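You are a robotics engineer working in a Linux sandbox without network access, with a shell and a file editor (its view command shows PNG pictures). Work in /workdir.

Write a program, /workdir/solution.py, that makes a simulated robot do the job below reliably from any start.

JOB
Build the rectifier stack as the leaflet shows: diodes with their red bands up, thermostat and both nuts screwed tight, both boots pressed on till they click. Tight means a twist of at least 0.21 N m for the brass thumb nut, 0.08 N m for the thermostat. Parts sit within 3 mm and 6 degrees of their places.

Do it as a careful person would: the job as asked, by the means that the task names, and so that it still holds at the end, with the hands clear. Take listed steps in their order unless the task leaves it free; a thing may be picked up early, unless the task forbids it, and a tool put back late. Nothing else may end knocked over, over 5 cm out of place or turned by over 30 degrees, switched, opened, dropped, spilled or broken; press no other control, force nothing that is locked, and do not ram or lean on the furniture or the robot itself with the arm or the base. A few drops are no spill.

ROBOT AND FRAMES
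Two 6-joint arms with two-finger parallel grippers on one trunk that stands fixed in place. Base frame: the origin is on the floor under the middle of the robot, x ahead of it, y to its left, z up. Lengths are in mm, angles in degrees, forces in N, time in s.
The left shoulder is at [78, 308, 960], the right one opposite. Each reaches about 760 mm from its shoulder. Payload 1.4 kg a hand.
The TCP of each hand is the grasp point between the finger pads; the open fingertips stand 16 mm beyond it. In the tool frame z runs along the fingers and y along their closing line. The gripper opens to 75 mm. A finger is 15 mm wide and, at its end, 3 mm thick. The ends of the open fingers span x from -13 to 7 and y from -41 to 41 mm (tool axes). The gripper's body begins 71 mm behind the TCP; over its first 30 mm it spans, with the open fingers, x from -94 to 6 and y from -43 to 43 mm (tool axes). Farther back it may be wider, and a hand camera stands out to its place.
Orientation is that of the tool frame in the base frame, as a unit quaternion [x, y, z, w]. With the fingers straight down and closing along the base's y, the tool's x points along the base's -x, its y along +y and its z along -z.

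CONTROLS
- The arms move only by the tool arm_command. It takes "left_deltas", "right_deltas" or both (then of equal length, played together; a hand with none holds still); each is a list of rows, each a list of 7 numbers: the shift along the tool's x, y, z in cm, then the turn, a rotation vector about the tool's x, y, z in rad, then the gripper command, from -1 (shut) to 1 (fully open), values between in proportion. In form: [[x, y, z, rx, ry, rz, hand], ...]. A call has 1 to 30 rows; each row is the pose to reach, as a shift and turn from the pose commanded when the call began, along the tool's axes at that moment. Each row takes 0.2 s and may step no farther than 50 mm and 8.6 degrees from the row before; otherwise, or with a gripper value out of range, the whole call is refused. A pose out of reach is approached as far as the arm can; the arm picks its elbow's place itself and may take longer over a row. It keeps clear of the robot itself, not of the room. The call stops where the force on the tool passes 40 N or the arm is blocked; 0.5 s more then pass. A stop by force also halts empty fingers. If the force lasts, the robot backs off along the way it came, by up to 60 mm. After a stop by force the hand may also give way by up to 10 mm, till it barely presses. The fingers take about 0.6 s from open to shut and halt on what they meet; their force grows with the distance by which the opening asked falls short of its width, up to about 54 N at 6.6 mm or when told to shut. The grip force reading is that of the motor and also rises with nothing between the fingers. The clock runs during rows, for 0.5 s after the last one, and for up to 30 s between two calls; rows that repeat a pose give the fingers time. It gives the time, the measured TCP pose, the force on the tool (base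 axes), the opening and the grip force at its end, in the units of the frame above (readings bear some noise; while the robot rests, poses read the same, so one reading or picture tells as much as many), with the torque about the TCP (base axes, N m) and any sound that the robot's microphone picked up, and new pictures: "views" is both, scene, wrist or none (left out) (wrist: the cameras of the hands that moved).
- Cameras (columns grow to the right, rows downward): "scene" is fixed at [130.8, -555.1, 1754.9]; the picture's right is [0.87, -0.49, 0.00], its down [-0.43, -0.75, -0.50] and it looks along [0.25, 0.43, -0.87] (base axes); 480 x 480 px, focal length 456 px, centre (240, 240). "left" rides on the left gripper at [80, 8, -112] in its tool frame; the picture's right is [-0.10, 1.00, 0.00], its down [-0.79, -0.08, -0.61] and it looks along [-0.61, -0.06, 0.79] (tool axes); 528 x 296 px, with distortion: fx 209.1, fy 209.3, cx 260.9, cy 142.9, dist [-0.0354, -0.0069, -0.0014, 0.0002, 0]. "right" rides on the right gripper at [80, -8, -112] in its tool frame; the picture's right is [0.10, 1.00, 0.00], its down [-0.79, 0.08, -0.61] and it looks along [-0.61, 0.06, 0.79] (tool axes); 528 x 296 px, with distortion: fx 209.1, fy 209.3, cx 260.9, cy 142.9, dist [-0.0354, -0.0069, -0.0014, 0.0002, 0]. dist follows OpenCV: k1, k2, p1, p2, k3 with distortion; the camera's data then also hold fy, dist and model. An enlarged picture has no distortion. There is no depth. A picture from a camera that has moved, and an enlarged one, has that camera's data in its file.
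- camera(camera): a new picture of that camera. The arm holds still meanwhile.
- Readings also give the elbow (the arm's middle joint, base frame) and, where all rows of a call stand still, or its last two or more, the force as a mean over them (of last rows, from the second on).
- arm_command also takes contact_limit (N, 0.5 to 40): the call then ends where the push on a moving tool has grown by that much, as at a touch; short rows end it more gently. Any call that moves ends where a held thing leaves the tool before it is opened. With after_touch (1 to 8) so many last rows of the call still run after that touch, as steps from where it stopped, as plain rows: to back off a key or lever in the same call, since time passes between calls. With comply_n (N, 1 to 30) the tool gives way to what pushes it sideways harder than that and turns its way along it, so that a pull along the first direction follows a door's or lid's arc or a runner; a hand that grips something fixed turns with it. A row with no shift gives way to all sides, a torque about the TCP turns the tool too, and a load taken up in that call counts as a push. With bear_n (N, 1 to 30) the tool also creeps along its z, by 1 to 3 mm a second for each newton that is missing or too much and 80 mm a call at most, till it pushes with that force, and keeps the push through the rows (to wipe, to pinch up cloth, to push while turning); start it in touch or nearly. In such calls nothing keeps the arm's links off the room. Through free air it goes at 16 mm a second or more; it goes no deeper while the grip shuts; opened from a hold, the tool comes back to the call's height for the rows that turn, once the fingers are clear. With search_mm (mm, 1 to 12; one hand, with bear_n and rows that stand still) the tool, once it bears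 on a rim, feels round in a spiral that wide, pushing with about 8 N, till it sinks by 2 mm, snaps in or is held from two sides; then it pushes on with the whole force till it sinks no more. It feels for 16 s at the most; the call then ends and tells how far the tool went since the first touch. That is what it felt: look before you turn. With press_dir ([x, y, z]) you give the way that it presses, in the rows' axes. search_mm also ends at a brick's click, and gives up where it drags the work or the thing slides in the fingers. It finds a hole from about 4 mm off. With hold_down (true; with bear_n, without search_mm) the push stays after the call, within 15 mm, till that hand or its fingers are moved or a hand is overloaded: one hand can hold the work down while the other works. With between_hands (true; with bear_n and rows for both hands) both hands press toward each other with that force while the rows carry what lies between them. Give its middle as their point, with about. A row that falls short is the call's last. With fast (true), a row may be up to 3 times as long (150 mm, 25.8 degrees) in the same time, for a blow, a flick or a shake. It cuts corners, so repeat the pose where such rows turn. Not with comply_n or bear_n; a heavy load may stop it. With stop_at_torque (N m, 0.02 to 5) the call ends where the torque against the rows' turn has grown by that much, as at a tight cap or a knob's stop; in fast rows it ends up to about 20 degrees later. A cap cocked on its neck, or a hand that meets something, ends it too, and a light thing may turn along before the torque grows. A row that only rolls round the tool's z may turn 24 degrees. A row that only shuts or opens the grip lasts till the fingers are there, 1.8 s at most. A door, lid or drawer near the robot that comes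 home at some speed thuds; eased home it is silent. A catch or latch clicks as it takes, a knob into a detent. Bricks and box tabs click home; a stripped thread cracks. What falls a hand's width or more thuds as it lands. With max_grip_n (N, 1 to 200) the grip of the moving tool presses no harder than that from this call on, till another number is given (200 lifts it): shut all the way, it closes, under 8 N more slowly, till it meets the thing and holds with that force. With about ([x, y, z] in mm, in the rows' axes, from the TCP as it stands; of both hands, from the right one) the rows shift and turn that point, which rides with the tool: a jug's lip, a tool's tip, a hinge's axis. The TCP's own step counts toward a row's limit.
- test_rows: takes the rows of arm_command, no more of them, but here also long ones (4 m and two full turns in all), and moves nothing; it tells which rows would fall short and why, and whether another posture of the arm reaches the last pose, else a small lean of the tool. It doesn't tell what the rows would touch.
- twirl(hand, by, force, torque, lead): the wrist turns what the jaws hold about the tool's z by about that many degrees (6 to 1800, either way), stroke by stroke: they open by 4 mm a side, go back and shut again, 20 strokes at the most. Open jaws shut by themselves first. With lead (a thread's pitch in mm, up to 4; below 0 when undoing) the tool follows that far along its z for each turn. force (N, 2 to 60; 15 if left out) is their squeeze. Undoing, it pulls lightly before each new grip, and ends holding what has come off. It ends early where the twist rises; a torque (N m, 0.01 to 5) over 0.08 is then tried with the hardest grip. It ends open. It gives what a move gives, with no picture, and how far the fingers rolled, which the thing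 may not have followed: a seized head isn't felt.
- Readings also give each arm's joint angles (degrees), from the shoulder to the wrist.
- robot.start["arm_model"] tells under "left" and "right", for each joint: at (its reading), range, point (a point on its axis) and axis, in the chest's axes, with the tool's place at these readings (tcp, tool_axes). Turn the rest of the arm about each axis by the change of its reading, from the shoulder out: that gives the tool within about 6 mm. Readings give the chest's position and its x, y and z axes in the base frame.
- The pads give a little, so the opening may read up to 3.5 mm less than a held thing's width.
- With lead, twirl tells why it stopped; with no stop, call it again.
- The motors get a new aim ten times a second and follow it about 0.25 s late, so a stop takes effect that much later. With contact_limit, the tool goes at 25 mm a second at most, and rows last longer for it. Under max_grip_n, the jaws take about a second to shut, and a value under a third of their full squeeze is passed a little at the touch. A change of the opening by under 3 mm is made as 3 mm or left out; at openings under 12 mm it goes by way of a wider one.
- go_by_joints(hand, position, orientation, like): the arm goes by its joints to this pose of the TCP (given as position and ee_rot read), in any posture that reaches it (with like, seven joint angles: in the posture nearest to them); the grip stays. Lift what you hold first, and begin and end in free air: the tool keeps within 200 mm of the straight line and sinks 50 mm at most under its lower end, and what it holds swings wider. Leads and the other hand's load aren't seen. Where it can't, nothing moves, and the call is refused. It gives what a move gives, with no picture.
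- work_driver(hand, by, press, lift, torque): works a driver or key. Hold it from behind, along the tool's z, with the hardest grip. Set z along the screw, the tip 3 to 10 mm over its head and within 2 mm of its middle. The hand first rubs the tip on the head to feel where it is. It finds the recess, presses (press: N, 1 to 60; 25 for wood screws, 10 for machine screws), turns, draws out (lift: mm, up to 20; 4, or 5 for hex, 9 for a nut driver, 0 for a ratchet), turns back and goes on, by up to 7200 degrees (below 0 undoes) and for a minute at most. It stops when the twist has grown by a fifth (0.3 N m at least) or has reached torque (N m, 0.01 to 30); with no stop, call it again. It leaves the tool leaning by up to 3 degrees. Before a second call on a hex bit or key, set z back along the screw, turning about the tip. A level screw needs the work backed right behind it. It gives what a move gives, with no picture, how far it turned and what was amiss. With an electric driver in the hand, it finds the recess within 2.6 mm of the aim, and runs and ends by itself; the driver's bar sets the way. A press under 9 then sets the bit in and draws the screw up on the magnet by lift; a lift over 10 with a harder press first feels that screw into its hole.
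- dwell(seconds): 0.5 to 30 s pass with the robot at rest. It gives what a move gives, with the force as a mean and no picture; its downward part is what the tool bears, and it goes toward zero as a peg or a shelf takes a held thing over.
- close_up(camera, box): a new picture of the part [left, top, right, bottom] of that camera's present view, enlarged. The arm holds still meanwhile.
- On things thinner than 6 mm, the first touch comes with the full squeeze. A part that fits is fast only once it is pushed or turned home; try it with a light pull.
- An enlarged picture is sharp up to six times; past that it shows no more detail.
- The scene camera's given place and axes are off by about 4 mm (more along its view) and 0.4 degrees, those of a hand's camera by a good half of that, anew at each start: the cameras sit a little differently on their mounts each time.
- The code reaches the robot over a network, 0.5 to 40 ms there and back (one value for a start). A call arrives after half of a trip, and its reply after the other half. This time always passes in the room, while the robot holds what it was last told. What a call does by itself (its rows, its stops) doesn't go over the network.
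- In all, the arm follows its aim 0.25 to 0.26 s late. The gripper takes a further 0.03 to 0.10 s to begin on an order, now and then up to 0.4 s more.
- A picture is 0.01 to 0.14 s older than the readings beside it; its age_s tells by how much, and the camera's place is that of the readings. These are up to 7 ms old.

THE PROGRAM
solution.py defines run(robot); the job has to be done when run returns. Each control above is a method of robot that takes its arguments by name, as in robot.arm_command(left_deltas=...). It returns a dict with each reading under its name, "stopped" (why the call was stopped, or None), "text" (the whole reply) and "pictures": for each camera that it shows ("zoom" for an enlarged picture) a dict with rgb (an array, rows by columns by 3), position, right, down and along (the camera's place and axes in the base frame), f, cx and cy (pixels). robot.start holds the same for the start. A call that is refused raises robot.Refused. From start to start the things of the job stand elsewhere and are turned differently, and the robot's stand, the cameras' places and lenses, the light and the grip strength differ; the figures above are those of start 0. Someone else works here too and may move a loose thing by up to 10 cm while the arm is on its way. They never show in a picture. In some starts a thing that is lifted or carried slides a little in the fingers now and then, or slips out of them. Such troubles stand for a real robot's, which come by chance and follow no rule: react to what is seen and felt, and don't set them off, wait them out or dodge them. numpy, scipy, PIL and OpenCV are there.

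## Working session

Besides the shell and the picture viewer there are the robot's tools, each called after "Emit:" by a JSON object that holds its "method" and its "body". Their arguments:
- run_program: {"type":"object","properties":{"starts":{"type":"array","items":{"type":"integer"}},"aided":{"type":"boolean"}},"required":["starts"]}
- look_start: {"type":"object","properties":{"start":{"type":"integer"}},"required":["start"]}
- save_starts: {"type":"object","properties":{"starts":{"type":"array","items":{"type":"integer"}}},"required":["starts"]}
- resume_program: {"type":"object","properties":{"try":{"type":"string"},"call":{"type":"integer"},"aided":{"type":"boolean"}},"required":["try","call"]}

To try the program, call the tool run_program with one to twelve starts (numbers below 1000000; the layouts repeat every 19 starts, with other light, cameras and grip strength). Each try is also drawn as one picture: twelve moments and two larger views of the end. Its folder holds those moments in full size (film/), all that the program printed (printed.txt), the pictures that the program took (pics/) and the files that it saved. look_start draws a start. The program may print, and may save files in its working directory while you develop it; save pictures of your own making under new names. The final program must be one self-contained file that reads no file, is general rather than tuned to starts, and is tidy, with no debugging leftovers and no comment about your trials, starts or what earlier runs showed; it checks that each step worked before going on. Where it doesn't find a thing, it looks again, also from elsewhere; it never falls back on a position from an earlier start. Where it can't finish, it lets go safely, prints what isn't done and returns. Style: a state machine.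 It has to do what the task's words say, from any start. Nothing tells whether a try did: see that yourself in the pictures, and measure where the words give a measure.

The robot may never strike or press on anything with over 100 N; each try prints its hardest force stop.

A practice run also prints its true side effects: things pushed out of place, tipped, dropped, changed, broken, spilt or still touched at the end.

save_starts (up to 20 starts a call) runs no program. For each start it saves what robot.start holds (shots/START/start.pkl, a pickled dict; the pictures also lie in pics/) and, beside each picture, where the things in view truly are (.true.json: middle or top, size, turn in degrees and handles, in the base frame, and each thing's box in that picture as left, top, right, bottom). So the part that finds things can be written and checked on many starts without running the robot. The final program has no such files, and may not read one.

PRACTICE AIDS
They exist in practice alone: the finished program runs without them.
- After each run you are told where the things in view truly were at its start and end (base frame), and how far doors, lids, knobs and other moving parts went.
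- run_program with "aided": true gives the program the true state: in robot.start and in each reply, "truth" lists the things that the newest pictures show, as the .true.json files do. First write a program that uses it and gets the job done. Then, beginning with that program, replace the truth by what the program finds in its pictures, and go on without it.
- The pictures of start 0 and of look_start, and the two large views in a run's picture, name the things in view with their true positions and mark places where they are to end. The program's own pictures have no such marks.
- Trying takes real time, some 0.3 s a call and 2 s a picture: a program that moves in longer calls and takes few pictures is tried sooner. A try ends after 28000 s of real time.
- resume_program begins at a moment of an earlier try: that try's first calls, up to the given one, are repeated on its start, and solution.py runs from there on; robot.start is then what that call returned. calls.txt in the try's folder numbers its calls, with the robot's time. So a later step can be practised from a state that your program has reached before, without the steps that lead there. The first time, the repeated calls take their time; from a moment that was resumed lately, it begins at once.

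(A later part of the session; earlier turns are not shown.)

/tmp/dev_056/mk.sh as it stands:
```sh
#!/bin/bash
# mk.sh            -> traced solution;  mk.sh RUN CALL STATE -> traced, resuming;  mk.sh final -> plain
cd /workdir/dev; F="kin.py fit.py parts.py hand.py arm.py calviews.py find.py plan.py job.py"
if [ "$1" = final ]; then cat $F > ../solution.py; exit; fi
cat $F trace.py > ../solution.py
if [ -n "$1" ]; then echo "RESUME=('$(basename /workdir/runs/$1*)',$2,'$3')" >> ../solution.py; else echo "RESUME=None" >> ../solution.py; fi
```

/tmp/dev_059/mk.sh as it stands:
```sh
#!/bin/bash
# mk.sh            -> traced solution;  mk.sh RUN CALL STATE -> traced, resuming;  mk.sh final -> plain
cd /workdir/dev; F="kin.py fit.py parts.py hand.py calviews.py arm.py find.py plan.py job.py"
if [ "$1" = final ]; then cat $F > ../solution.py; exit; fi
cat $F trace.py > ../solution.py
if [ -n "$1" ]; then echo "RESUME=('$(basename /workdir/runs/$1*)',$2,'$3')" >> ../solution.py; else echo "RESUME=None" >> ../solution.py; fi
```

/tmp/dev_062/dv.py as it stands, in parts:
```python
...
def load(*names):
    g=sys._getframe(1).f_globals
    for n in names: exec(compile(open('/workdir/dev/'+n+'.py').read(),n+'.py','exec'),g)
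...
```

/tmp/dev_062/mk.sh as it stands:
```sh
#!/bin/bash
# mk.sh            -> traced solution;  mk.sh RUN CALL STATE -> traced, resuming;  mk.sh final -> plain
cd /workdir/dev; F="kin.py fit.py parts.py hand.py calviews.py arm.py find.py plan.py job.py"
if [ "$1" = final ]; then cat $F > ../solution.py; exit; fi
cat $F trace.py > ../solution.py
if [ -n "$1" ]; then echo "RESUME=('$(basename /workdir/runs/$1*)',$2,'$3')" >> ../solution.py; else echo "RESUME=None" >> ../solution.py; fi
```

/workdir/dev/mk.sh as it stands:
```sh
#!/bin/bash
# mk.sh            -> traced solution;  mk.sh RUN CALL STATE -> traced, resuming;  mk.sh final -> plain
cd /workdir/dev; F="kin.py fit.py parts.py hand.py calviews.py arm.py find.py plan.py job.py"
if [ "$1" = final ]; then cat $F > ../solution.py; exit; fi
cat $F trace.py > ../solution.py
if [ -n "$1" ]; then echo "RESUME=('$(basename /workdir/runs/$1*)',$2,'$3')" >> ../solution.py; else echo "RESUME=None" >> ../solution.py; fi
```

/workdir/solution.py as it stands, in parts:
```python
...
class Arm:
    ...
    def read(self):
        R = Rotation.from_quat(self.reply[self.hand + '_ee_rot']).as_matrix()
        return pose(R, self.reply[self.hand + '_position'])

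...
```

View /tmp/a.png

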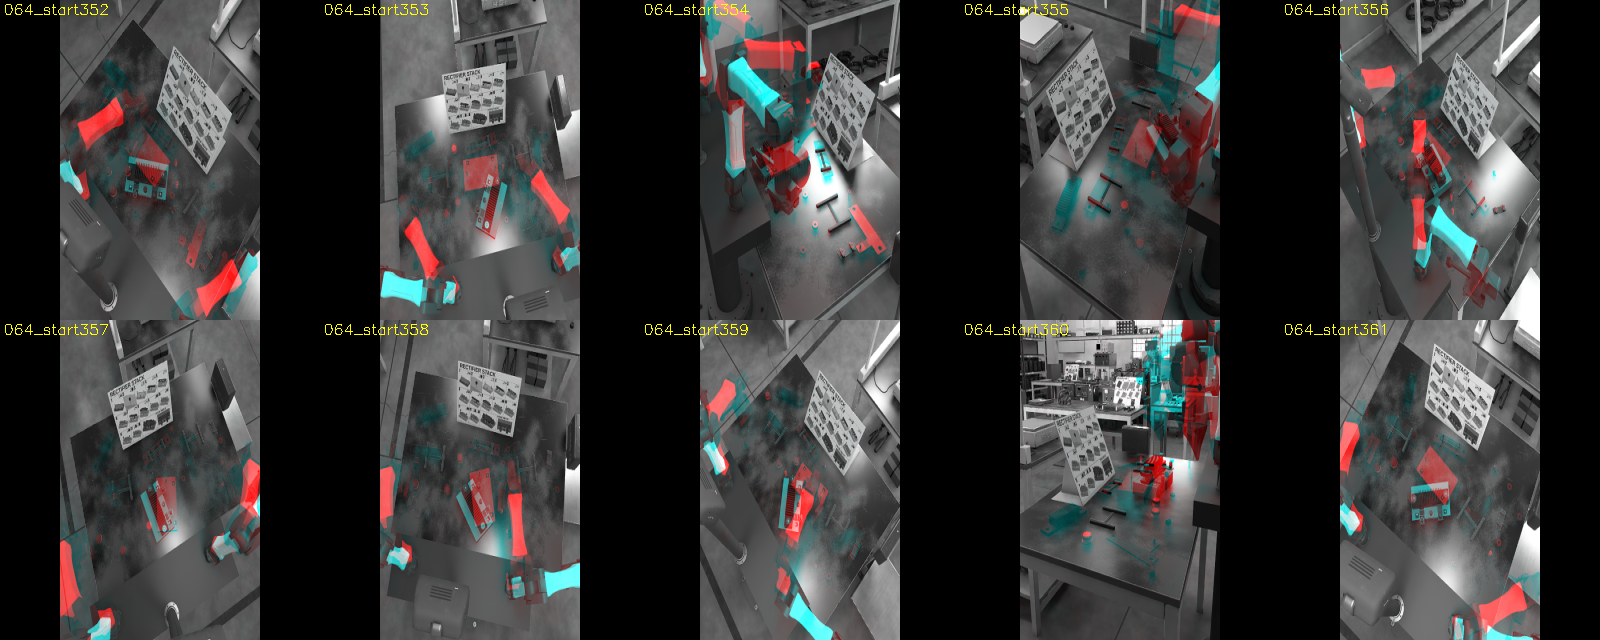

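```bash
cd /workdir/dev; cat rests.py; python3 rests.py '064*' 2>&1 | cut -c1-160 | head -30; grep -n "   rest" ../runs/064_*/trace.txt | cut -c9-140; awk '$1>=655 && $1<=693 && $1 ~ /^[0-9]+$/ {p=1} $1 ~ /^[0-9]+$/ && $1>693 {p=0} p' ../runs/064_start353/trace.txt | cut -c1-220
```

```text
# rests.py GLOB... : things that are not mat in the first (red) and last (cyan) scene frame; white = stayed
import sys,glob,cv2,numpy as np
ims=[]
for g in sys.argv[1:]:
  for d in sorted(glob.glob('/workdir/runs/'+g)):
    fs=sorted(glob.glob(d+'/film/*.png'))
    if len(fs)<12: continue
    a,b=[cv2.resize(cv2.imread(f),(400,400),interpolation=cv2.INTER_AREA).astype(float) for f in (fs[0],fs[-1])]
    ga,gb=[np.clip((im[...,2]-im[...,1]+12)*7,0,255).astype('u1') for im in (a,b)]
    im=np.dstack([gb,gb,ga]); cv2.putText(im,d.split('/')[-1],(3,14),0,.5,(0,255,255)); ims.append(im)
while len(ims)%4: ims.append(ims[0]*0)
cv2.imwrite('/tmp/a.png',np.vstack([np.hstack(ims[k:k+4]) for k in range(0,len(ims),4)]))
064_start352/trace.txt:943:   rest []
064_start352/trace.txt:948:   rest [[[496, 528, 730], [2, 180]]]
064_start352/trace.txt:951:   rest []
064_start352/trace.txt:957:   rest [[[497, -164, 731], [2, 1]]]
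064_start353/trace.txt:1035:   rest []
064_start353/trace.txt:1040:   rest [[[465, 348, 730], [96, 1]]]
064_start353/trace.txt:1057:   rest [[[554, 367, 731], [8, 180]]]
064_start353/trace.txt:1060:   rest []
064_start353/trace.txt:1066:   rest [[[547, -231, 731], [1, 0]]]
064_start354/trace.txt:874:   rest []
064_start354/trace.txt:880:   rest [[[485, 148, 733], [3, 4]]]
064_start354/trace.txt:883:   rest []
064_start354/trace.txt:889:   rest [[[490, -438, 730], [5, 2]]]
064_start355/trace.txt:1094:   rest []
064_start355/trace.txt:1099:   rest [[[564, 447, 731], [0, 1]]]
064_start355/trace.txt:1102:   rest []
064_start355/trace.txt:1108:   rest [[[535, -167, 730], [96, 175]]]
064_start355/trace.txt:1124:   rest [[[625, -140, 730], [2, 180]]]
064_start356/trace.txt:1073:   rest []
064_start356/trace.txt:1079:   rest [[[547, 365, 731], [5, 2]]]
064_start356/trace.txt:1082:   rest []
064_start356/trace.txt:1088:   rest [[[552, -230, 731], [2, 1]]]
064_start357/trace.txt:974:   rest []
064_start357/trace.txt:980:   rest [[[524, 126, 733], [1, 180]]]
064_start357/trace.txt:983:   rest []
064_start357/trace.txt:989:   rest [[[572, -467, 731], [1, 180]]]
064_start358/trace.txt:946:   rest []
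064_start358/trace.txt:952:   rest [[[541, 290, 730], [1, 1]]]
064_start358/trace.txt:955:   rest []
064_start358/trace.txt:961:   rest [[[587, -369, 732], [2, 180]]]
064_start359/trace.txt:1009:   rest []
064_start359/trace.txt:1015:   rest [[[524, 356, 731], [0, 1]]]
064_start359/trace.txt:1018:   rest []
064_start359/trace.txt:1024:   rest [[[557, -314, 730], [4, 1]]]
064_start360/trace.txt:1029:   rest []
064_start360/trace.txt:1034:   rest [[[506, -220, 731], [67, 41]]]
064_start360/trace.txt:1052:   rest [[[571, -229, 731], [2, 1]]]
064_start361/trace.txt:980:   rest []
064_start361/trace.txt:986:   rest [[[488, 340, 731], [84, 1]]]
064_start361/trace.txt:1004:   rest [[[558, 381, 732], [4, 1]]]
064_start361/trace.txt:1007:   rest []
064_start361/trace.txt:1013:   rest [[[458, -209, 731], [1, 1]]]
659 CARRY washer
   ~ 660 look_in_hand 0.73/0.77 n102 d [-2.1 0.01 3.4] r [-0.32 1.6 0.08]
   ~ 660 look_in_hand 0.77/0.78 n102 d [-2.3 0.03 3.8] r [-0.33 1.3 0.03]
661 ALIGN washer
   ~ 663 look_at_base 0.82/0.83 n80 d [1.8 -2.3 0.26] r [-0.09 0.06 0.03]
   ~ 663 look_in_hand 0.78/0.78 n97 d [-0.41 0.06 0.75] r [-0.23 -0.51 0.04]
663 INSERT washer
   . 664 r hover z 860.3 lag [-0.15 1.3 1.7] [0.20 -0.30 0.10] F [0 1 1] tq -0.01 gap 22.8 
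   . 665 r sinks_to z 852.8 lag [-0.03 0.40 2.6] [0.30 0.10 -0.20] F [-3 -2 2] tq -0.03 gap 22.8 
   . 666 r sinks_to z 850.0 lag [0.17 0.11 3.8] [0.30 -0.00 -0.20] F [0 -1 6] tq -0.03 gap 22.8 
   . 667 r hover z 857.0 lag [0.76 0.18 -1.2] [0.30 0.10 -0.10] F [-1 -1 -2] tq -0.01 gap 22.8 
   . 668 r sinks_to z 851.2 lag [0.07 -0.31 0.25] [0.30 0.20 -0.10] F [4 3 3] tq 0.03 gap 22.8 
   . 669 r sinks_to z 849.5 lag [0.28 0.01 2.6] [0.30 0.20 -0.10] F [4 3 6] tq 0.01 gap 22.8 
669 LOWER washer
   . 670 r lower z 847.6 lag [0.58 -0.18 4.6] [0.30 0.00 -0.10] F [1 1 10] tq -0.01 gap 22.8 
   . 671 r hover z 861.9 lag [-0.15 0.06 -1.1] [0.10 0.30 -0.20] F [5 4 -1] tq -0.02 gap 22.8 
671 ALIGN washer
   ~ 673 look_at_base 0.87/0.87 n61 d [0.39 -0.44 1.1] r [-0.11 0.01 -0.03]
   ~ 673 look_in_hand 0.28/0.29 n102 d [-0.00 0.05 0.71] r [-0.06 -2.9 -0.02]
   ~ 673 look_in_hand 0.67/0.77 n103 d [2.4 -0.20 -0.97] r [-2.6 -30.9 -0.34]
   . 674 r hover z 851.0 lag [21.0 11.7 -1.5] [1.7 -8.1 0.10] F [-2 -1 -2] tq 0.03 gap 22.8  SHORTan: row 12 (row 12: joint 4 at its end (1 is at the shoulder); short by 6.0 mm and 3.0 degrees)
   TROUBLE the pose is out of reach
674 RECOVER washer
   . 675 r recover z 854.1 lag [4.4 2.4 -26.1] [0.30 -0.50 -0.00] F [-1 -1 -2] tq 0.00 gap 22.8  SHORTan: row 3 (row 3: joint 4 at its end (1 is at the shoulder); short by 5.0 mm and 0.0 degrees)
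675 CARRY washer
   ~ 676 look_in_hand 0.81/0.86 n89 d [-0.57 0.13 1.4] r [-0.91 -8.4 -0.29]
   . anchor 677 was [0.00 0.00 0.00] now [0.70 0.50 -0.80] 
678 ALIGN washer
   ~ 680 look_at_base 0.84/0.84 n91 d [0.99 -0.70 -1.0] r [-0.02 0.27 -0.06]
   ~ 680 look_in_hand 0.80/0.80 n94 d [-0.26 -0.01 0.43] r [-0.15 -0.48 -0.07]
680 INSERT washer
   . 681 r hover z 857.5 lag [-0.67 0.74 -0.23] [-0.20 -0.30 0.20] F [-4 -2 2] tq 0.03 gap 22.8 
   . 682 r sinks_to z 850.4 lag [-0.01 -0.30 0.81] [-0.30 -0.40 0.00] F [3 1 0] tq -0.03 gap 22.8 
   . 683 r sinks_to z 846.9 lag [-0.28 0.22 1.3] [-0.30 -0.40 0.00] F [0 0 2] tq -0.01 gap 22.8 
683 LOWER washer
   . 684 r lower z 843.4 lag [-0.26 -0.46 1.2] [-0.20 -0.40 0.00] F [0 0 0] tq 0.01 gap 22.8 
   . 685 r lower z 838.0 lag [-0.53 -0.04 0.83] [-0.30 -0.30 0.00] F [0 -1 1] tq -0.02 gap 22.8 
   . 686 r grip z 838.0 lag [-0.53 0.76 0.83] [0.10 0.00 0.00] F [-1 -1 0] tq -0.01 gap 32.7 
   . 687 r rise z 865.5 lag [-0.67 0.02 -1.7] [0.10 0.20 0.10] F [0 0 -2] tq 0.00 gap 32.7 
687 VERIFY washer
   ~ 689 look_at_base 0.71/0.72 n113 d [0.15 -0.17 -1.3] r [0.46 0.35 0.07]
   ~ 689 look_at_seat 0.19/0.24 n85 d [0.29 1.7 1.2] r [-0.21 0.04 0.00]
   ~ 689 look_at_seat 0.50/0.50 n108 d [-0.32 -0.11 0.99] r [1.8 1.5 -0.00]
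   CHECK 0.50 108 [0.28 0.24 5.7] 7.0 2.9 NOT
   ~ 693 look_at_base 0.79/0.80 n135 d [-1.7 1.9 -0.35] r [-0.23 -0.23 -0.03]
   ~ 693 look_at_seat 0.69/0.69 n66 d [0.15 0.02 -0.39] r [0.23 0.56 -0.00]
   CHECK 0.69 66 [-0.20 -0.07 -0.74] -0.39 0.32 
693 CHOOSE_PART 
693 PLAN washer
   move build right lean 9 w 24 cost 0.20 from [457 -416 742] r 413  to [274 80 821]
693 INSPECT washer
   ~ 695 look_at 0.63/0.65 n86 d [0.75 -2.0 -2.6] r [2.1 1.2 -0.52]
```

```bash
cd /workdir/dev; ./mk.sh final; cd ..; python3 -c "
import ast;s=open('solution.py').read();ast.parse(s);print(len(s.splitlines()),max(map(len,s.splitlines())))
import importlib.util as u;p=u.spec_from_file_location('s','solution.py');m=u.module_from_spec(p);p.loader.exec_module(m);print(m.run)"; diff dev/final_063.py.txt solution.py | grep -c '^[<>]'; grep -n "print(" solution.py; grep -nc "pickle\|imwrite\|truth\|open(" solution.py; cp solution.py dev/final_065.py.txt; rm -rf __pycache__; df -h /workdir | tail -1
```

```text
3058 128
<function run at 0x7f7a7b6cd260>
30
1644:        return 8 * ramp(cells_at(self.off_leaflet, apply(T, footprint(kind))).min(), 45, 10)
1740:            outline = np.r_[footprint(load.kind), np.vstack(load.kind.shape.hulls())]
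1777:def footprint(kind):
1813:        fit = scene.floor_room(apply(T, footprint(kind)) + spots[:, None], [thing]).min(1)
1825:    pts = apply(thing.T, footprint(thing.kind))
3004:            print('Not done: the rest of a bar may be out of its place.')
3018:        print('Recovering: %s.' % self.trouble)
3041:            print('Stopped: %s.' % self.trouble)
3042:            print('Not done: ' + ', '.join(dict.fromkeys(kind.name for kind, _ in self.steps)))
3044:            print('The rectifier stack is built.')
0
/dev/vda        252G   14G   69G  17% /
```

Emit:
{"method": "run_program", "body": {"starts": [362,363,364,365,366,367,368,369,370,371]}}

```text
start 362: the program ran to its end; ended at 1560 s after 758 calls; force stops 0; side effects: none; picture: runs/065_start362/film.png
truly, at the start (base frame, mm): lower heat sink middle [347.0, 195.0, 785.0], turned 175.0 degrees; lower bus bar middle [520.0, 504.0, 752.0], turned -87.0 degrees; upper bus bar middle [331.0, -137.0, 748.0], turned -38.0 degrees; diode locator middle [625.0, 187.0, 745.0], turned -79.0 degrees; disc diode middle [364.0, 412.0, 740.0], turned 164.0 degrees; disc diode middle [272.0, 367.0, 740.0], turned 179.0 degrees; disc diode middle [408.0, 324.0, 740.0], turned 15.0 degrees; upper heat sink middle [639.0, 446.0, 748.0], turned -90.0 degrees; stud sleeve middle [516.0, 195.0, 748.0], turned 16.0 degrees; insulating collar middle [535.0, 150.0, 734.0], turned -128.0 degrees; thrust washer middle [481.0, -330.0, 743.0], turned -79.0 degrees; stud sleeve middle [733.0, -80.0, 748.0], turned 69.0 degrees; insulating collar middle [584.0, -17.0, 734.0], turned 176.0 degrees; thrust washer middle [532.0, -320.0, 743.0], turned -79.0 degrees; blue terminal boot middle [336.0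, 486.0, 739.0], turned -162.0 degrees; red terminal boot middle [332.0, 549.0, 739.0], turned 108.0 degrees
truly, at the end (base frame, mm): lower heat sink middle [340.0, 120.0, 785.0], turned 146.0 degrees; lower bus bar middle [359.0, 147.0, 785.0], turned 146.0 degrees; upper bus bar middle [359.0, 147.0, 809.0], turned 146.0 degrees; diode locator middle [340.0, 120.0, 782.0], turned -34.0 degrees; disc diode middle [296.0, 150.0, 789.0], turned -5.0 degrees; disc diode middle [384.0, 91.0, 789.0], turned -125.0 degrees; disc diode middle [340.0, 120.0, 789.0], turned -109.0 degrees; upper heat sink middle [341.0, 120.0, 821.0], turned 146.0 degrees; stud sleeve middle [420.0, 66.0, 793.0], turned 0.0 degrees; insulating collar middle [420.0, 66.0, 817.0], turned -151.0 degrees; thrust washer middle [420.0, 66.0, 822.0], turned 64.0 degrees; thrust washer middle [258.0, 174.0, 822.0], turned 94.0 degrees; blue terminal boot middle [430.0, 153.0, 791.0], turned 97.0 degrees; red terminal boot middle [337.0, 215.0, 814.0], turned 74.0 degrees; brass thumb nut middle [420.0, 66.0, 831.0], turned 90.0 degrees; brass thumb nut middle [259.0, 175.0, 830.0], turned 80.0 degrees
The rectifier stack is built.

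start 363: the program ran to its end; ended at 1803 s after 868 calls; force stops 0; side effects: none; picture: runs/065_start363/film.png
truly, at the start (base frame, mm): lower heat sink middle [387.0, -81.0, 785.0], turned 3.0 degrees; lower bus bar middle [538.0, 231.0, 752.0], turned -87.0 degrees; upper bus bar middle [374.0, -385.0, 747.0], turned 165.0 degrees; diode locator middle [657.0, -60.0, 745.0], turned -77.0 degrees; disc diode middle [506.0, 402.0, 740.0], turned 152.0 degrees; disc diode middle [311.0, 178.0, 740.0], turned 143.0 degrees; disc diode middle [237.0, 316.0, 740.0], turned 146.0 degrees; upper heat sink middle [757.0, 346.0, 748.0], turned -82.0 degrees; stud sleeve middle [447.0, -249.0, 748.0], turned -160.0 degrees; insulating collar middle [635.0, -599.0, 734.0], turned 177.0 degrees; thrust washer middle [531.0, -564.0, 743.0], turned -70.0 degrees; stud sleeve middle [636.0, -284.0, 748.0], turned -71.0 degrees; insulating collar middle [441.0, -567.0, 734.0], turned 84.0 degrees; thrust washer middle [579.0, -546.0, 743.0], turned -70.0 degrees; blue terminal boot middle [407.0, 268.0, 739.0], turned -32.0 degrees; red terminal boot middle [632.0, 105.0, 739.0], turned 98.0 degrees
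truly, at the end (base frame, mm): lower heat sink middle [350.0, -39.0, 785.0], turned -12.0 degrees; lower bus bar middle [343.0, -71.0, 785.0], turned -12.0 degrees; upper bus bar middle [343.0, -72.0, 809.0], turned -12.0 degrees; diode locator middle [350.0, -38.0, 782.0], turned -12.0 degrees; disc diode middle [402.0, -49.0, 789.0], turned 111.0 degrees; disc diode middle [349.0, -39.0, 789.0], turned -152.0 degrees; disc diode middle [298.0, -27.0, 789.0], turned -166.0 degrees; upper heat sink middle [350.0, -39.0, 821.0], turned -12.0 degrees; stud sleeve middle [255.0, -19.0, 793.0], turned -114.0 degrees; insulating collar middle [445.0, -59.0, 816.0], turned -168.0 degrees; thrust washer middle [255.0, -20.0, 822.0], turned 5.0 degrees; stud sleeve middle [445.0, -59.0, 793.0], turned -45.0 degrees; thrust washer middle [445.0, -59.0, 822.0], turned -10.0 degrees; blue terminal boot middle [279.0, -104.0, 791.0], turned -139.0 degrees; red terminal boot middle [388.0, -127.0, 814.0], turned 81.0 degrees; brass thumb nut middle [445.0, -59.0, 830.0], turned 52.0 degrees
The rectifier stack is built.

start 364: the program ran to its end; ended at 1949 s after 937 calls; force stops 0; side effects: none; picture: runs/065_start364/film.png
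truly, at the start (base frame, mm): lower heat sink middle [545.0, 85.0, 785.0], turned -90.0 degrees; lower bus bar middle [591.0, 360.0, 752.0], turned 105.0 degrees; upper bus bar middle [644.0, -225.0, 749.0], turned 158.0 degrees; diode locator middle [724.0, 35.0, 745.0], turned -103.0 degrees; disc diode middle [398.0, 589.0, 740.0], turned 27.0 degrees; disc diode middle [357.0, 173.0, 740.0], turned 116.0 degrees; disc diode middle [386.0, 414.0, 740.0], turned -65.0 degrees; upper heat sink middle [731.0, 381.0, 748.0], turned -88.0 degrees; stud sleeve middle [340.0, -360.0, 748.0], turned 102.0 degrees; insulating collar middle [442.0, -186.0, 734.0], turned 3.0 degrees; thrust washer middle [565.0, -411.0, 743.0], turned -82.0 degrees; stud sleeve middle [646.0, 105.0, 748.0], turned 56.0 degrees; insulating collar middle [490.0, -71.0, 734.0], turned 131.0 degrees; thrust washer middle [616.0, -404.0, 743.0], turned -82.0 degrees; blue terminal boot middle [449.0, 501.0, 739.0], turned -75.0 degrees; red terminal boot middle [397.0, 237.0, 739.0], turned 96.0 degrees
truly, at the end (base frame, mm): lower heat sink middle [398.0, -28.0, 785.0], turned -123.0 degrees; lower bus bar middle [369.0, -9.0, 785.0], turned -123.0 degrees; upper bus bar middle [370.0, -9.0, 809.0], turned -123.0 degrees; diode locator middle [397.0, -27.0, 782.0], turned 57.0 degrees; disc diode middle [368.0, -71.0, 789.0], turned 24.0 degrees; disc diode middle [397.0, -26.0, 789.0], turned 54.0 degrees; disc diode middle [426.0, 18.0, 789.0], turned -143.0 degrees; upper heat sink middle [398.0, -28.0, 821.0], turned 57.0 degrees; stud sleeve middle [346.0, -109.0, 793.0], turned 68.0 degrees; insulating collar middle [451.0, 54.0, 817.0], turned 58.0 degrees; thrust washer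 middle [450.0, 54.0, 822.0], turned 33.0 degrees; insulating collar middle [346.0, -110.0, 816.0], turned -160.0 degrees; thrust washer middle [347.0, -110.0, 822.0], turned 48.0 degrees; blue terminal boot middle [362.0, 62.0, 791.0], turned -162.0 degrees; red terminal boot middle [303.0, -32.0, 814.0], turned 143.0 degrees; brass thumb nut middle [450.0, 54.0, 831.0], turned -168.0 degrees
The rectifier stack is built.

start 365: the program ran to its end; ended at 1679 s after 807 calls; force stops 0; side effects: none; picture: runs/065_start365/film.png
truly, at the start (base frame, mm): lower heat sink middle [406.0, 220.0, 785.0], turned 114.0 degrees; lower bus bar middle [495.0, 500.0, 752.0], turned -92.0 degrees; upper bus bar middle [581.0, -158.0, 744.0], turned -17.0 degrees; diode locator middle [585.0, 216.0, 745.0], turned -80.0 degrees; disc diode middle [238.0, 655.0, 740.0], turned 171.0 degrees; disc diode middle [287.0, 566.0, 740.0], turned 129.0 degrees; disc diode middle [494.0, 679.0, 740.0], turned -67.0 degrees; upper heat sink middle [738.0, 589.0, 748.0], turned 137.0 degrees; stud sleeve middle [180.0, 52.0, 748.0], turned -116.0 degrees; insulating collar middle [529.0, 35.0, 734.0], turned -159.0 degrees; thrust washer middle [538.0, -317.0, 743.0], turned -59.0 degrees; stud sleeve middle [306.0, 29.0, 748.0], turned -86.0 degrees; insulating collar middle [399.0, -304.0, 734.0], turned 156.0 degrees; thrust washer middle [582.0, -290.0, 743.0], turned -59.0 degrees; blue terminal boot middle [195.0, 592.0, 739.0], turned 72.0 degrees; red terminal boot middle [609.0, 379.0, 739.0], turned -145.0 degrees
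truly, at the end (base frame, mm): lower heat sink middle [341.0, 140.0, 785.0], turned 153.0 degrees; lower bus bar middle [356.0, 168.0, 785.0], turned 153.0 degrees; upper bus bar middle [356.0, 169.0, 809.0], turned 153.0 degrees; diode locator middle [341.0, 139.0, 782.0], turned -27.0 degrees; disc diode middle [388.0, 115.0, 789.0], turned 84.0 degrees; disc diode middle [341.0, 139.0, 789.0], turned 57.0 degrees; upper heat sink middle [342.0, 139.0, 821.0], turned 153.0 degrees; stud sleeve middle [254.0, 183.0, 793.0], turned -173.0 degrees; insulating collar middle [427.0, 96.0, 817.0], turned -130.0 degrees; thrust washer middle [254.0, 182.0, 822.0], turned 20.0 degrees; stud sleeve middle [428.0, 96.0, 793.0], turned -58.0 degrees; insulating collar middle [254.0, 182.0, 816.0], turned -25.0 degrees; thrust washer middle [427.0, 95.0, 822.0], turned 58.0 degrees; blue terminal boot middle [426.0, 183.0, 791.0], turned 35.0 degrees; red terminal boot middle [326.0, 234.0, 814.0], turned 141.0 degrees; brass thumb nut middle [428.0, 96.0, 831.0], turned -20.0 degrees
The rectifier stack is built.

start 366: the program ran to its end; ended at 1553 s after 752 calls; force stops 0; side effects: none; picture: runs/065_start366/film.png
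truly, at the start (base frame, mm): lower heat sink middle [343.0, -157.0, 785.0], turned -172.0 degrees; lower bus bar middle [529.0, 224.0, 752.0], turned -91.0 degrees; upper bus bar middle [425.0, -628.0, 740.0], turned -175.0 degrees; diode locator middle [544.0, -132.0, 745.0], turned -76.0 degrees; disc diode middle [509.0, 391.0, 740.0], turned -173.0 degrees; disc diode middle [447.0, -27.0, 740.0], turned -86.0 degrees; disc diode middle [221.0, 363.0, 740.0], turned -142.0 degrees; upper heat sink middle [637.0, 128.0, 748.0], turned 89.0 degrees; stud sleeve middle [594.0, -349.0, 748.0], turned -25.0 degrees; insulating collar middle [612.0, -530.0, 734.0], turned -45.0 degrees; thrust washer middle [476.0, -583.0, 743.0], turned -64.0 degrees; stud sleeve middle [367.0, -381.0, 748.0], turned 18.0 degrees; insulating collar middle [386.0, -334.0, 734.0], turned 111.0 degrees; thrust washer middle [523.0, -561.0, 743.0], turned -64.0 degrees; blue terminal boot middle [180.0, 32.0, 739.0], turned -105.0 degrees; red terminal boot middle [253.0, 148.0, 739.0], turned 44.0 degrees
truly, at the end (base frame, mm): lower heat sink middle [342.0, -157.0, 785.0], turned -172.0 degrees; lower bus bar middle [339.0, -124.0, 785.0], turned -172.0 degrees; upper bus bar middle [339.0, -124.0, 809.0], turned -172.0 degrees; diode locator middle [343.0, -157.0, 782.0], turned -172.0 degrees; disc diode middle [291.0, -164.0, 789.0], turned 135.0 degrees; disc diode middle [343.0, -157.0, 789.0], turned -108.0 degrees; disc diode middle [396.0, -151.0, 789.0], turned 90.0 degrees; upper heat sink middle [344.0, -158.0, 821.0], turned 8.0 degrees; stud sleeve middle [247.0, -170.0, 793.0], turned 64.0 degrees; insulating collar middle [246.0, -170.0, 816.0], turned -10.0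 degrees; thrust washer middle [247.0, -170.0, 822.0], turned -14.0 degrees; stud sleeve middle [439.0, -144.0, 793.0], turned 64.0 degrees; insulating collar middle [439.0, -145.0, 817.0], turned 176.0 degrees; thrust washer middle [438.0, -145.0, 822.0], turned 14.0 degrees; blue terminal boot middle [388.0, -72.0, 791.0], turned 109.0 degrees; red terminal boot middle [277.0, -87.0, 814.0], turned 50.0 degrees
The rectifier stack is built.

start 367: the program ran to its end; ended at 2034 s after 993 calls; force stops 0; side effects: none; picture: runs/065_start367/film.png
truly, at the start (base frame, mm): lower heat sink middle [575.0, 157.0, 785.0], turned 91.0 degrees; lower bus bar middle [613.0, 437.0, 752.0], turned -85.0 degrees; upper bus bar middle [399.0, -175.0, 740.0], turned 81.0 degrees; diode locator middle [710.0, 147.0, 745.0], turned -87.0 degrees; disc diode middle [331.0, 290.0, 740.0], turned -56.0 degrees; disc diode middle [419.0, 351.0, 740.0], turned -91.0 degrees; disc diode middle [313.0, 598.0, 740.0], turned 60.0 degrees; upper heat sink middle [735.0, 443.0, 748.0], turned -90.0 degrees; stud sleeve middle [474.0, 170.0, 748.0], turned -161.0 degrees; insulating collar middle [656.0, -6.0, 734.0], turned 113.0 degrees; thrust washer middle [539.0, -308.0, 743.0], turned -101.0 degrees; stud sleeve middle [783.0, -276.0, 748.0], turned 130.0 degrees; insulating collar middle [410.0, 123.0, 734.0], turned 8.0 degrees; thrust washer middle [590.0, -318.0, 743.0], turned -101.0 degrees; blue terminal boot middle [649.0, 591.0, 739.0], turned -141.0 degrees; red terminal boot middle [426.0, 554.0, 739.0], turned 90.0 degrees
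truly, at the end (base frame, mm): lower heat sink middle [354.0, 78.0, 785.0], turned 91.0 degrees; lower bus bar middle [388.0, 78.0, 785.0], turned 92.0 degrees; upper bus bar middle [387.0, 77.0, 809.0], turned 91.0 degrees; diode locator middle [354.0, 78.0, 782.0], turned -89.0 degrees; disc diode middle [355.0, 78.0, 789.0], turned -69.0 degrees; disc diode middle [353.0, 130.0, 789.0], turned -47.0 degrees; upper heat sink middle [354.0, 76.0, 821.0], turned 91.0 degrees; stud sleeve middle [352.0, 174.0, 793.0], turned -123.0 degrees; thrust washer middle [356.0, -20.0, 822.0], turned -67.0 degrees; stud sleeve middle [356.0, -20.0, 793.0], turned 125.0 degrees; insulating collar middle [351.0, 175.0, 816.0], turned 48.0 degrees; thrust washer middle [351.0, 174.0, 822.0], turned -76.0 degrees; blue terminal boot middle [434.0, 23.0, 791.0], turned -81.0 degrees; red terminal boot middle [431.0, 134.0, 814.0], turned 62.0 degrees; brass thumb nut middle [356.0, -19.0, 831.0], turned -62.0 degrees; brass thumb nut middle [352.0, 175.0, 830.0], turned -20.0 degrees
The rectifier stack is built.

start 368: the program ran to its end; ended at 1965 s after 927 calls; force stops 0; side effects: none; picture: runs/065_start368/film.png
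truly, at the start (base frame, mm): lower heat sink middle [495.0, 85.0, 785.0], turned -90.0 degrees; lower bus bar middle [563.0, 406.0, 752.0], turned -104.0 degrees; upper bus bar middle [555.0, -346.0, 747.0], turned -12.0 degrees; diode locator middle [675.0, 64.0, 745.0], turned -89.0 degrees; disc diode middle [293.0, 162.0, 740.0], turned -124.0 degrees; disc diode middle [603.0, 234.0, 740.0], turned -83.0 degrees; disc diode middle [376.0, 65.0, 740.0], turned -68.0 degrees; upper heat sink middle [736.0, 453.0, 748.0], turned 83.0 degrees; stud sleeve middle [585.0, -70.0, 748.0], turned 2.0 degrees; insulating collar middle [302.0, -52.0, 734.0], turned -158.0 degrees; thrust washer middle [438.0, -435.0, 743.0], turned -55.0 degrees; stud sleeve middle [252.0, -240.0, 748.0], turned -81.0 degrees; insulating collar middle [248.0, -19.0, 734.0], turned 77.0 degrees; thrust washer middle [481.0, -406.0, 743.0], turned -55.0 degrees; blue terminal boot middle [577.0, 575.0, 739.0], turned -145.0 degrees; red terminal boot middle [268.0, 411.0, 739.0], turned -177.0 degrees
truly, at the end (base frame, mm): lower heat sink middle [404.0, 26.0, 785.0], turned -52.0 degrees; lower bus bar middle [378.0, 5.0, 785.0], turned -51.0 degrees; upper bus bar middle [379.0, 5.0, 809.0], turned -52.0 degrees; diode locator middle [404.0, 25.0, 782.0], turned 128.0 degrees; disc diode middle [403.0, 25.0, 789.0], turned -162.0 degrees; disc diode middle [371.0, 66.0, 789.0], turned -135.0 degrees; disc diode middle [436.0, -17.0, 789.0], turned -180.0 degrees; upper heat sink middle [404.0, 26.0, 821.0], turned 128.0 degrees; insulating collar middle [465.0, -49.0, 816.0], turned 86.0 degrees; thrust washer middle [464.0, -50.0, 822.0], turned 38.0 degrees; stud sleeve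 middle [464.0, -50.0, 793.0], turned 27.0 degrees; insulating collar middle [344.0, 103.0, 817.0], turned 111.0 degrees; blue terminal boot middle [308.0, 21.0, 791.0], turned -107.0 degrees; red terminal boot middle [378.0, -66.0, 814.0], turned -169.0 degrees; brass thumb nut middle [344.0, 102.0, 831.0], turned -120.0 degrees; brass thumb nut middle [464.0, -50.0, 830.0], turned -144.0 degrees
The rectifier stack is built.

start 369: the program ran to its end; ended at 3057 s after 1150 calls; force stops 0; side effects: stack nut is still touched; stack washer does not stay where it was left; picture: runs/065_start369/film.png
truly, at the start (base frame, mm): lower heat sink middle [509.0, 96.0, 785.0], turned -92.0 degrees; lower bus bar middle [579.0, 435.0, 752.0], turned 86.0 degrees; upper bus bar middle [420.0, -129.0, 745.0], turned -7.0 degrees; diode locator middle [676.0, 76.0, 745.0], turned -94.0 degrees; disc diode middle [358.0, 384.0, 740.0], turned 31.0 degrees; disc diode middle [334.0, 457.0, 740.0], turned -89.0 degrees; disc diode middle [393.0, 291.0, 740.0], turned 159.0 degrees; upper heat sink middle [685.0, 435.0, 748.0], turned -90.0 degrees; stud sleeve middle [490.0, 277.0, 748.0], turned -1.0 degrees; insulating collar middle [359.0, 123.0, 734.0], turned 114.0 degrees; thrust washer middle [587.0, -310.0, 743.0], turned -81.0 degrees; stud sleeve middle [338.0, -312.0, 748.0], turned -157.0 degrees; insulating collar middle [649.0, -146.0, 734.0], turned -112.0 degrees; thrust washer middle [639.0, -302.0, 743.0], turned -81.0 degrees; blue terminal boot middle [452.0, 457.0, 739.0], turned -83.0 degrees; red terminal boot middle [334.0, 564.0, 739.0], turned -64.0 degrees
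truly, at the end (base frame, mm): lower heat sink middle [373.0, 82.0, 785.0], turned -40.0 degrees; lower bus bar middle [351.0, 56.0, 785.0], turned -41.0 degrees; upper bus bar middle [351.0, 57.0, 809.0], turned -41.0 degrees; diode locator middle [372.0, 82.0, 782.0], turned 139.0 degrees; disc diode middle [332.0, 117.0, 789.0], turned -114.0 degrees; disc diode middle [412.0, 47.0, 789.0], turned -160.0 degrees; disc diode middle [372.0, 81.0, 789.0], turned 118.0 degrees; upper heat sink middle [373.0, 82.0, 821.0], turned 139.0 degrees; stud sleeve middle [299.0, 146.0, 793.0], turned -52.0 degrees; insulating collar middle [299.0, 146.0, 817.0], turned 74.0 degrees; thrust washer middle [299.0, 145.0, 822.0], turned -3.0 degrees; stud sleeve middle [446.0, 19.0, 793.0], turned 173.0 degrees; insulating collar middle [447.0, 20.0, 817.0], turned -36.0 degrees; thrust washer middle [140.0, -549.0, 978.0], turned 59.0 degrees; blue terminal boot middle [452.0, 457.0, 739.0], turned -83.0 degrees; red terminal boot middle [334.0, 564.0, 739.0], turned -64.0 degrees
Recovering: a part slipped out of the right hand.
Recovering: the nut does not get tight.
Recovering: the nut does not get tight.
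Recovering: the nut does not get tight.
Recovering: the nut does not get tight.
Recovering: the nut does not get tight.
Recovering: the nut does not get tight.
Recovering: the nut does not get tight.
Stopped: the nut does not get tight.
Not done: nut, blue boot, red boot, bar rest

start 370: the program ran to its end; ended at 1756 s after 838 calls; force stops 0; side effects: none; picture: runs/065_start370/film.png
truly, at the start (base frame, mm): lower heat sink middle [524.0, 95.0, 785.0], turned -89.0 degrees; lower bus bar middle [486.0, 396.0, 752.0], turned -89.0 degrees; upper bus bar middle [574.0, -376.0, 749.0], turned -57.0 degrees; diode locator middle [648.0, 24.0, 745.0], turned -94.0 degrees; disc diode middle [660.0, 189.0, 740.0], turned -73.0 degrees; disc diode middle [344.0, 460.0, 740.0], turned -164.0 degrees; disc diode middle [377.0, 38.0, 740.0], turned -130.0 degrees; upper heat sink middle [786.0, 362.0, 748.0], turned -180.0 degrees; stud sleeve middle [452.0, -129.0, 748.0], turned -59.0 degrees; insulating collar middle [709.0, -296.0, 734.0], turned 13.0 degrees; thrust washer middle [475.0, -431.0, 743.0], turned -95.0 degrees; stud sleeve middle [269.0, -241.0, 748.0], turned 114.0 degrees; insulating collar middle [534.0, -174.0, 734.0], turned -102.0 degrees; thrust washer middle [527.0, -436.0, 743.0], turned -95.0 degrees; blue terminal boot middle [612.0, 503.0, 739.0], turned 178.0 degrees; red terminal boot middle [723.0, 424.0, 739.0], turned 10.0 degrees
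truly, at the end (base frame, mm): lower heat sink middle [405.0, 31.0, 785.0], turned -73.0 degrees; lower bus bar middle [372.0, 21.0, 785.0], turned -73.0 degrees; upper bus bar middle [373.0, 22.0, 809.0], turned -73.0 degrees; diode locator middle [404.0, 31.0, 782.0], turned -73.0 degrees; disc diode middle [388.0, 82.0, 789.0], turned 78.0 degrees; disc diode middle [420.0, -20.0, 789.0], turned -173.0 degrees; upper heat sink middle [405.0, 33.0, 821.0], turned 107.0 degrees; stud sleeve middle [376.0, 124.0, 793.0], turned -16.0 degrees; insulating collar middle [434.0, -61.0, 816.0], turned -94.0 degrees; thrust washer middle [376.0, 124.0, 822.0], turned 85.0 degrees; stud sleeve middle [433.0, -61.0, 793.0], turned -152.0 degrees; insulating collar middle [377.0, 124.0, 817.0], turned -43.0 degrees; thrust washer middle [434.0, -62.0, 822.0], turned 38.0 degrees; blue terminal boot middle [313.0, 61.0, 791.0], turned 143.0 degrees; red terminal boot middle [347.0, -45.0, 814.0], turned -164.0 degrees; brass thumb nut middle [376.0, 124.0, 831.0], turned 153.0 degrees
The rectifier stack is built.

start 371: the program ran to its end; ended at 1665 s after 810 calls; force stops 0; side effects: none; picture: runs/065_start371/film.png
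truly, at the start (base frame, mm): lower heat sink middle [465.0, 217.0, 785.0], turned -90.0 degrees; lower bus bar middle [483.0, 541.0, 752.0], turned -89.0 degrees; upper bus bar middle [424.0, -172.0, 750.0], turned -167.0 degrees; diode locator middle [596.0, 225.0, 745.0], turned -85.0 degrees; disc diode middle [268.0, 362.0, 740.0], turned -32.0 degrees; disc diode middle [231.0, 281.0, 740.0], turned 48.0 degrees; disc diode middle [346.0, 275.0, 740.0], turned -155.0 degrees; upper heat sink middle [609.0, 632.0, 748.0], turned 97.0 degrees; stud sleeve middle [498.0, 12.0, 748.0], turned -39.0 degrees; insulating collar middle [453.0, 8.0, 734.0], turned 175.0 degrees; thrust washer middle [365.0, -287.0, 743.0], turned -96.0 degrees; stud sleeve middle [563.0, 75.0, 748.0], turned 83.0 degrees; insulating collar middle [480.0, -356.0, 734.0], turned 22.0 degrees; thrust washer middle [417.0, -293.0, 743.0], turned -96.0 degrees; blue terminal boot middle [365.0, 704.0, 739.0], turned 146.0 degrees; red terminal boot middle [416.0, 367.0, 739.0], turned -25.0 degrees
truly, at the end (base frame, mm): lower heat sink middle [354.0, 141.0, 785.0], turned -42.0 degrees; lower bus bar middle [332.0, 117.0, 785.0], turned -42.0 degrees; upper bus bar middle [332.0, 116.0, 809.0], turned -41.0 degrees; diode locator middle [355.0, 141.0, 782.0], turned -42.0 degrees; disc diode middle [316.0, 176.0, 789.0], turned 179.0 degrees; disc diode middle [355.0, 141.0, 789.0], turned 65.0 degrees; disc diode middle [394.0, 105.0, 789.0], turned 177.0 degrees; upper heat sink middle [355.0, 141.0, 821.0], turned -41.0 degrees; stud sleeve middle [282.0, 206.0, 793.0], turned -53.0 degrees; insulating collar middle [282.0, 206.0, 817.0], turned -140.0 degrees; thrust washer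 middle [282.0, 206.0, 822.0], turned 98.0 degrees; insulating collar middle [427.0, 77.0, 816.0], turned 6.0 degrees; thrust washer middle [426.0, 76.0, 822.0], turned 53.0 degrees; blue terminal boot middle [261.0, 121.0, 791.0], turned -91.0 degrees; red terminal boot middle [345.0, 46.0, 814.0], turned -154.0 degrees; brass thumb nut middle [281.0, 205.0, 831.0], turned 109.0 degrees
The rectifier stack is built.
```

View /workdir/runs/065_start369/film.png

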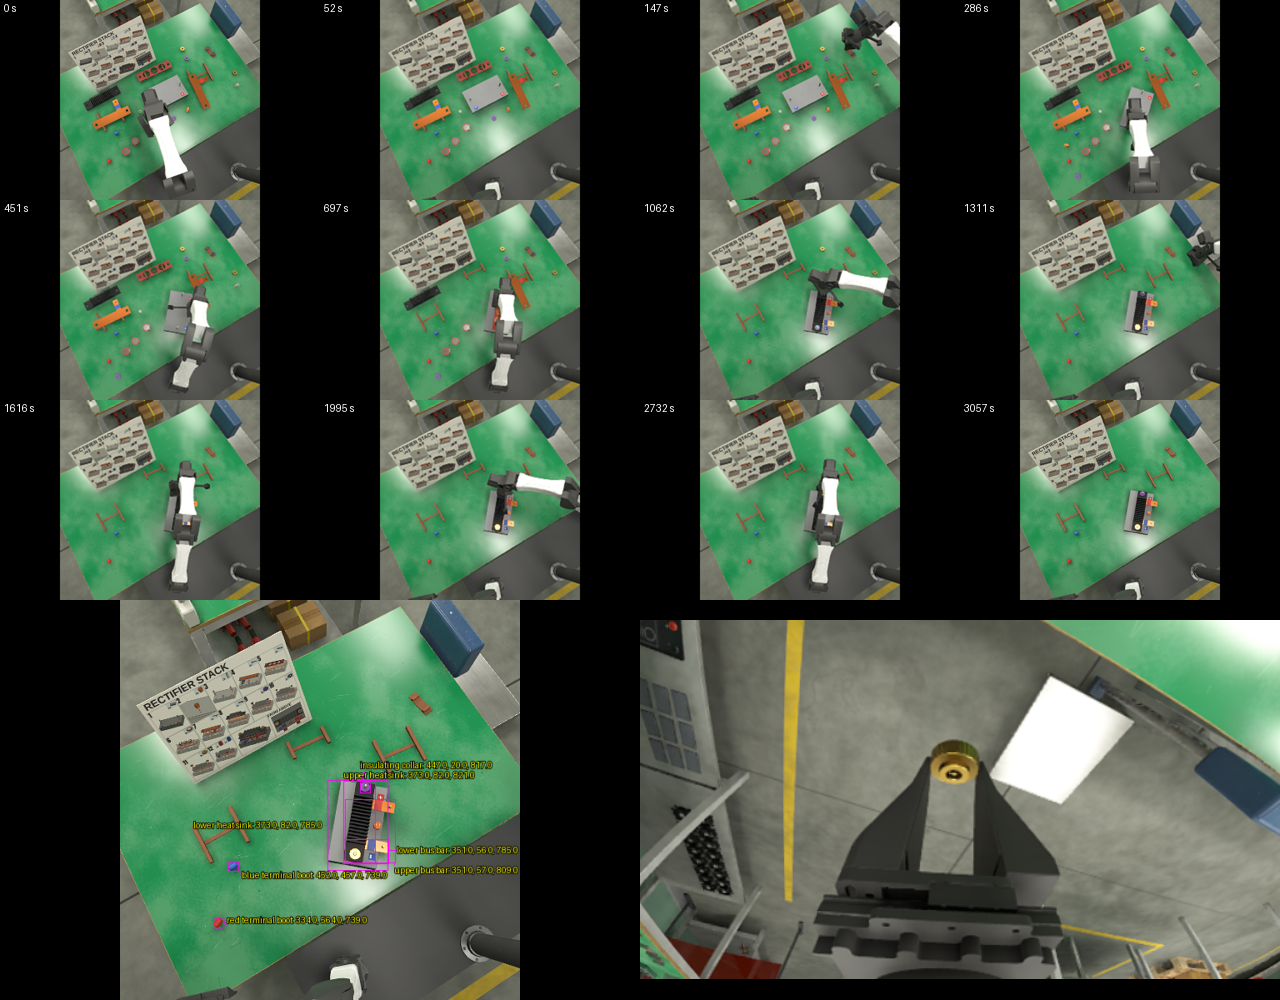

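```bash
cd /workdir/runs/065_start369; ls pics/*_zoom.png | wc -l; ls pics | sort -n | tail -3; python3 - <<'E'
import glob,json,os
calls=[l.split() for l in open('calls.txt')]
cu=[(int(c[0]),c[1]) for c in calls if c[3]=='close_up']
fs=sorted(glob.glob('pics/*_zoom.png'),key=lambda f:int(os.path.basename(f).split('_')[0]))
print(len(cu),len(fs))
for (n,t),f in list(zip(cu,fs[-len(cu):]))[-110:]:
    j=json.load(open(f[:-4]+'.json'))
    if n>540: print(n,t,os.path.basename(f)[:4],[round(v) for v in j['position']],round(j['f']),end=' | ')
E
```

```text
227
1166_zoom.png
1167_zoom.json
1167_zoom.png
227 227
541 1042.4 592_ [398, -280, 874] 964 | 547 1050.0 598_ [396, -279, 860] 1146 | 550 1057.0 601_ [336, 3, 960] 264 | 551 1057.1 602_ [336, 3, 960] 1006 | 559 1066.5 611_ [337, 6, 956] 264 | 560 1066.5 612_ [337, 6, 956] 1135 | 562 1071.4 614_ [303, -334, 883] 836 | 567 1078.6 619_ [305, -336, 867] 962 | 570 1087.0 622_ [213, 79, 966] 264 | 571 1087.0 623_ [213, 79, 966] 889 | 577 1094.4 629_ [214, 80, 975] 264 | 578 1094.5 630_ [214, 80, 975] 986 | 582 1107.3 634_ [206, 187, 975] 264 | 583 1107.4 635_ [206, 187, 975] 1095 | 615 1223.9 669_ [269, 240, 965] 264 | 616 1224.0 670_ [269, 240, 965] 943 | 622 1242.6 676_ [580, -200, 812] 827 | 628 1250.7 683_ [580, -201, 795] 1130 | 633 1258.9 688_ [510, -217, 859] 264 | 636 1264.9 691_ [386, -150, 1031] 264 | 639 1268.8 694_ [422, -320, 1031] 264 | 642 1277.5 697_ [551, -175, 825] 832 | 648 1285.5 703_ [553, -174, 806] 1080 | 650 1291.3 705_ [379, -256, 820] 1041 | 655 1298.9 710_ [382, -256, 825] 776 | 657 1303.5 712_ [355, -406, 877] 828 | 662 1310.8 717_ [352, -411, 867] 949 | 665 1317.9 721_ [405, -84, 964] 264 | 666 1317.9 722_ [405, -84, 964] 876 | 672 1325.1 728_ [405, -81, 970] 264 | 673 1325.1 729_ [405, -81, 970] 984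 | 678 1340.5 734_ [372, 92, 976] 264 | 679 1340.5 735_ [372, 92, 976] 1117 | 731 1538.8 790_ [496, 107, 983] 264 | 732 1538.8 791_ [496, 107, 983] 986 | 735 1546.0 794_ [351, 44, 981] 264 | 736 1546.0 795_ [351, 44, 981] 1086 | 788 1748.3 849_ [446, 121, 984] 264 | 789 1748.3 850_ [446, 121, 984] 990 | 792 1753.9 853_ [347, 21, 984] 264 | 793 1753.9 854_ [347, 21, 984] 1121 | 849 1963.3 912_ [360, 70, 989] 264 | 850 1963.3 913_ [360, 70, 989] 992 | 854 1976.5 917_ [363, -61, 961] 264 | 855 1976.5 918_ [363, -61, 961] 1139 | 907 2184.3 972_ [346, 81, 966] 264 | 908 2184.3 973_ [346, 81, 966] 973 | 910 2188.7 975_ [377, -73, 960] 264 | 911 2188.7 976_ [377, -73, 960] 1134 | 967 2400.8 1034 [343, -26, 970] 264 | 968 2400.8 1035 [343, -26, 970] 984 | 973 2414.9 1040 [345, 28, 980] 264 | 974 2414.9 1041 [345, 28, 980] 1121 | 1026 2613.1 1095 [428, 117, 979] 264 | 1027 2613.1 1096 [428, 117, 979] 970 | 1030 2618.7 1099 [345, 10, 979] 264 | 1031 2618.7 1100 [345, 10, 979] 1106 | 1091 2831.4 1161 [350, 54, 986] 264 | 1092 2831.4 1162 [350, 54, 986] 987 | 1096 2844.4 1166 [369, -67, 961] 264 | 1097 2844.4 1167 [369, -67, 961] 1141 | 
```

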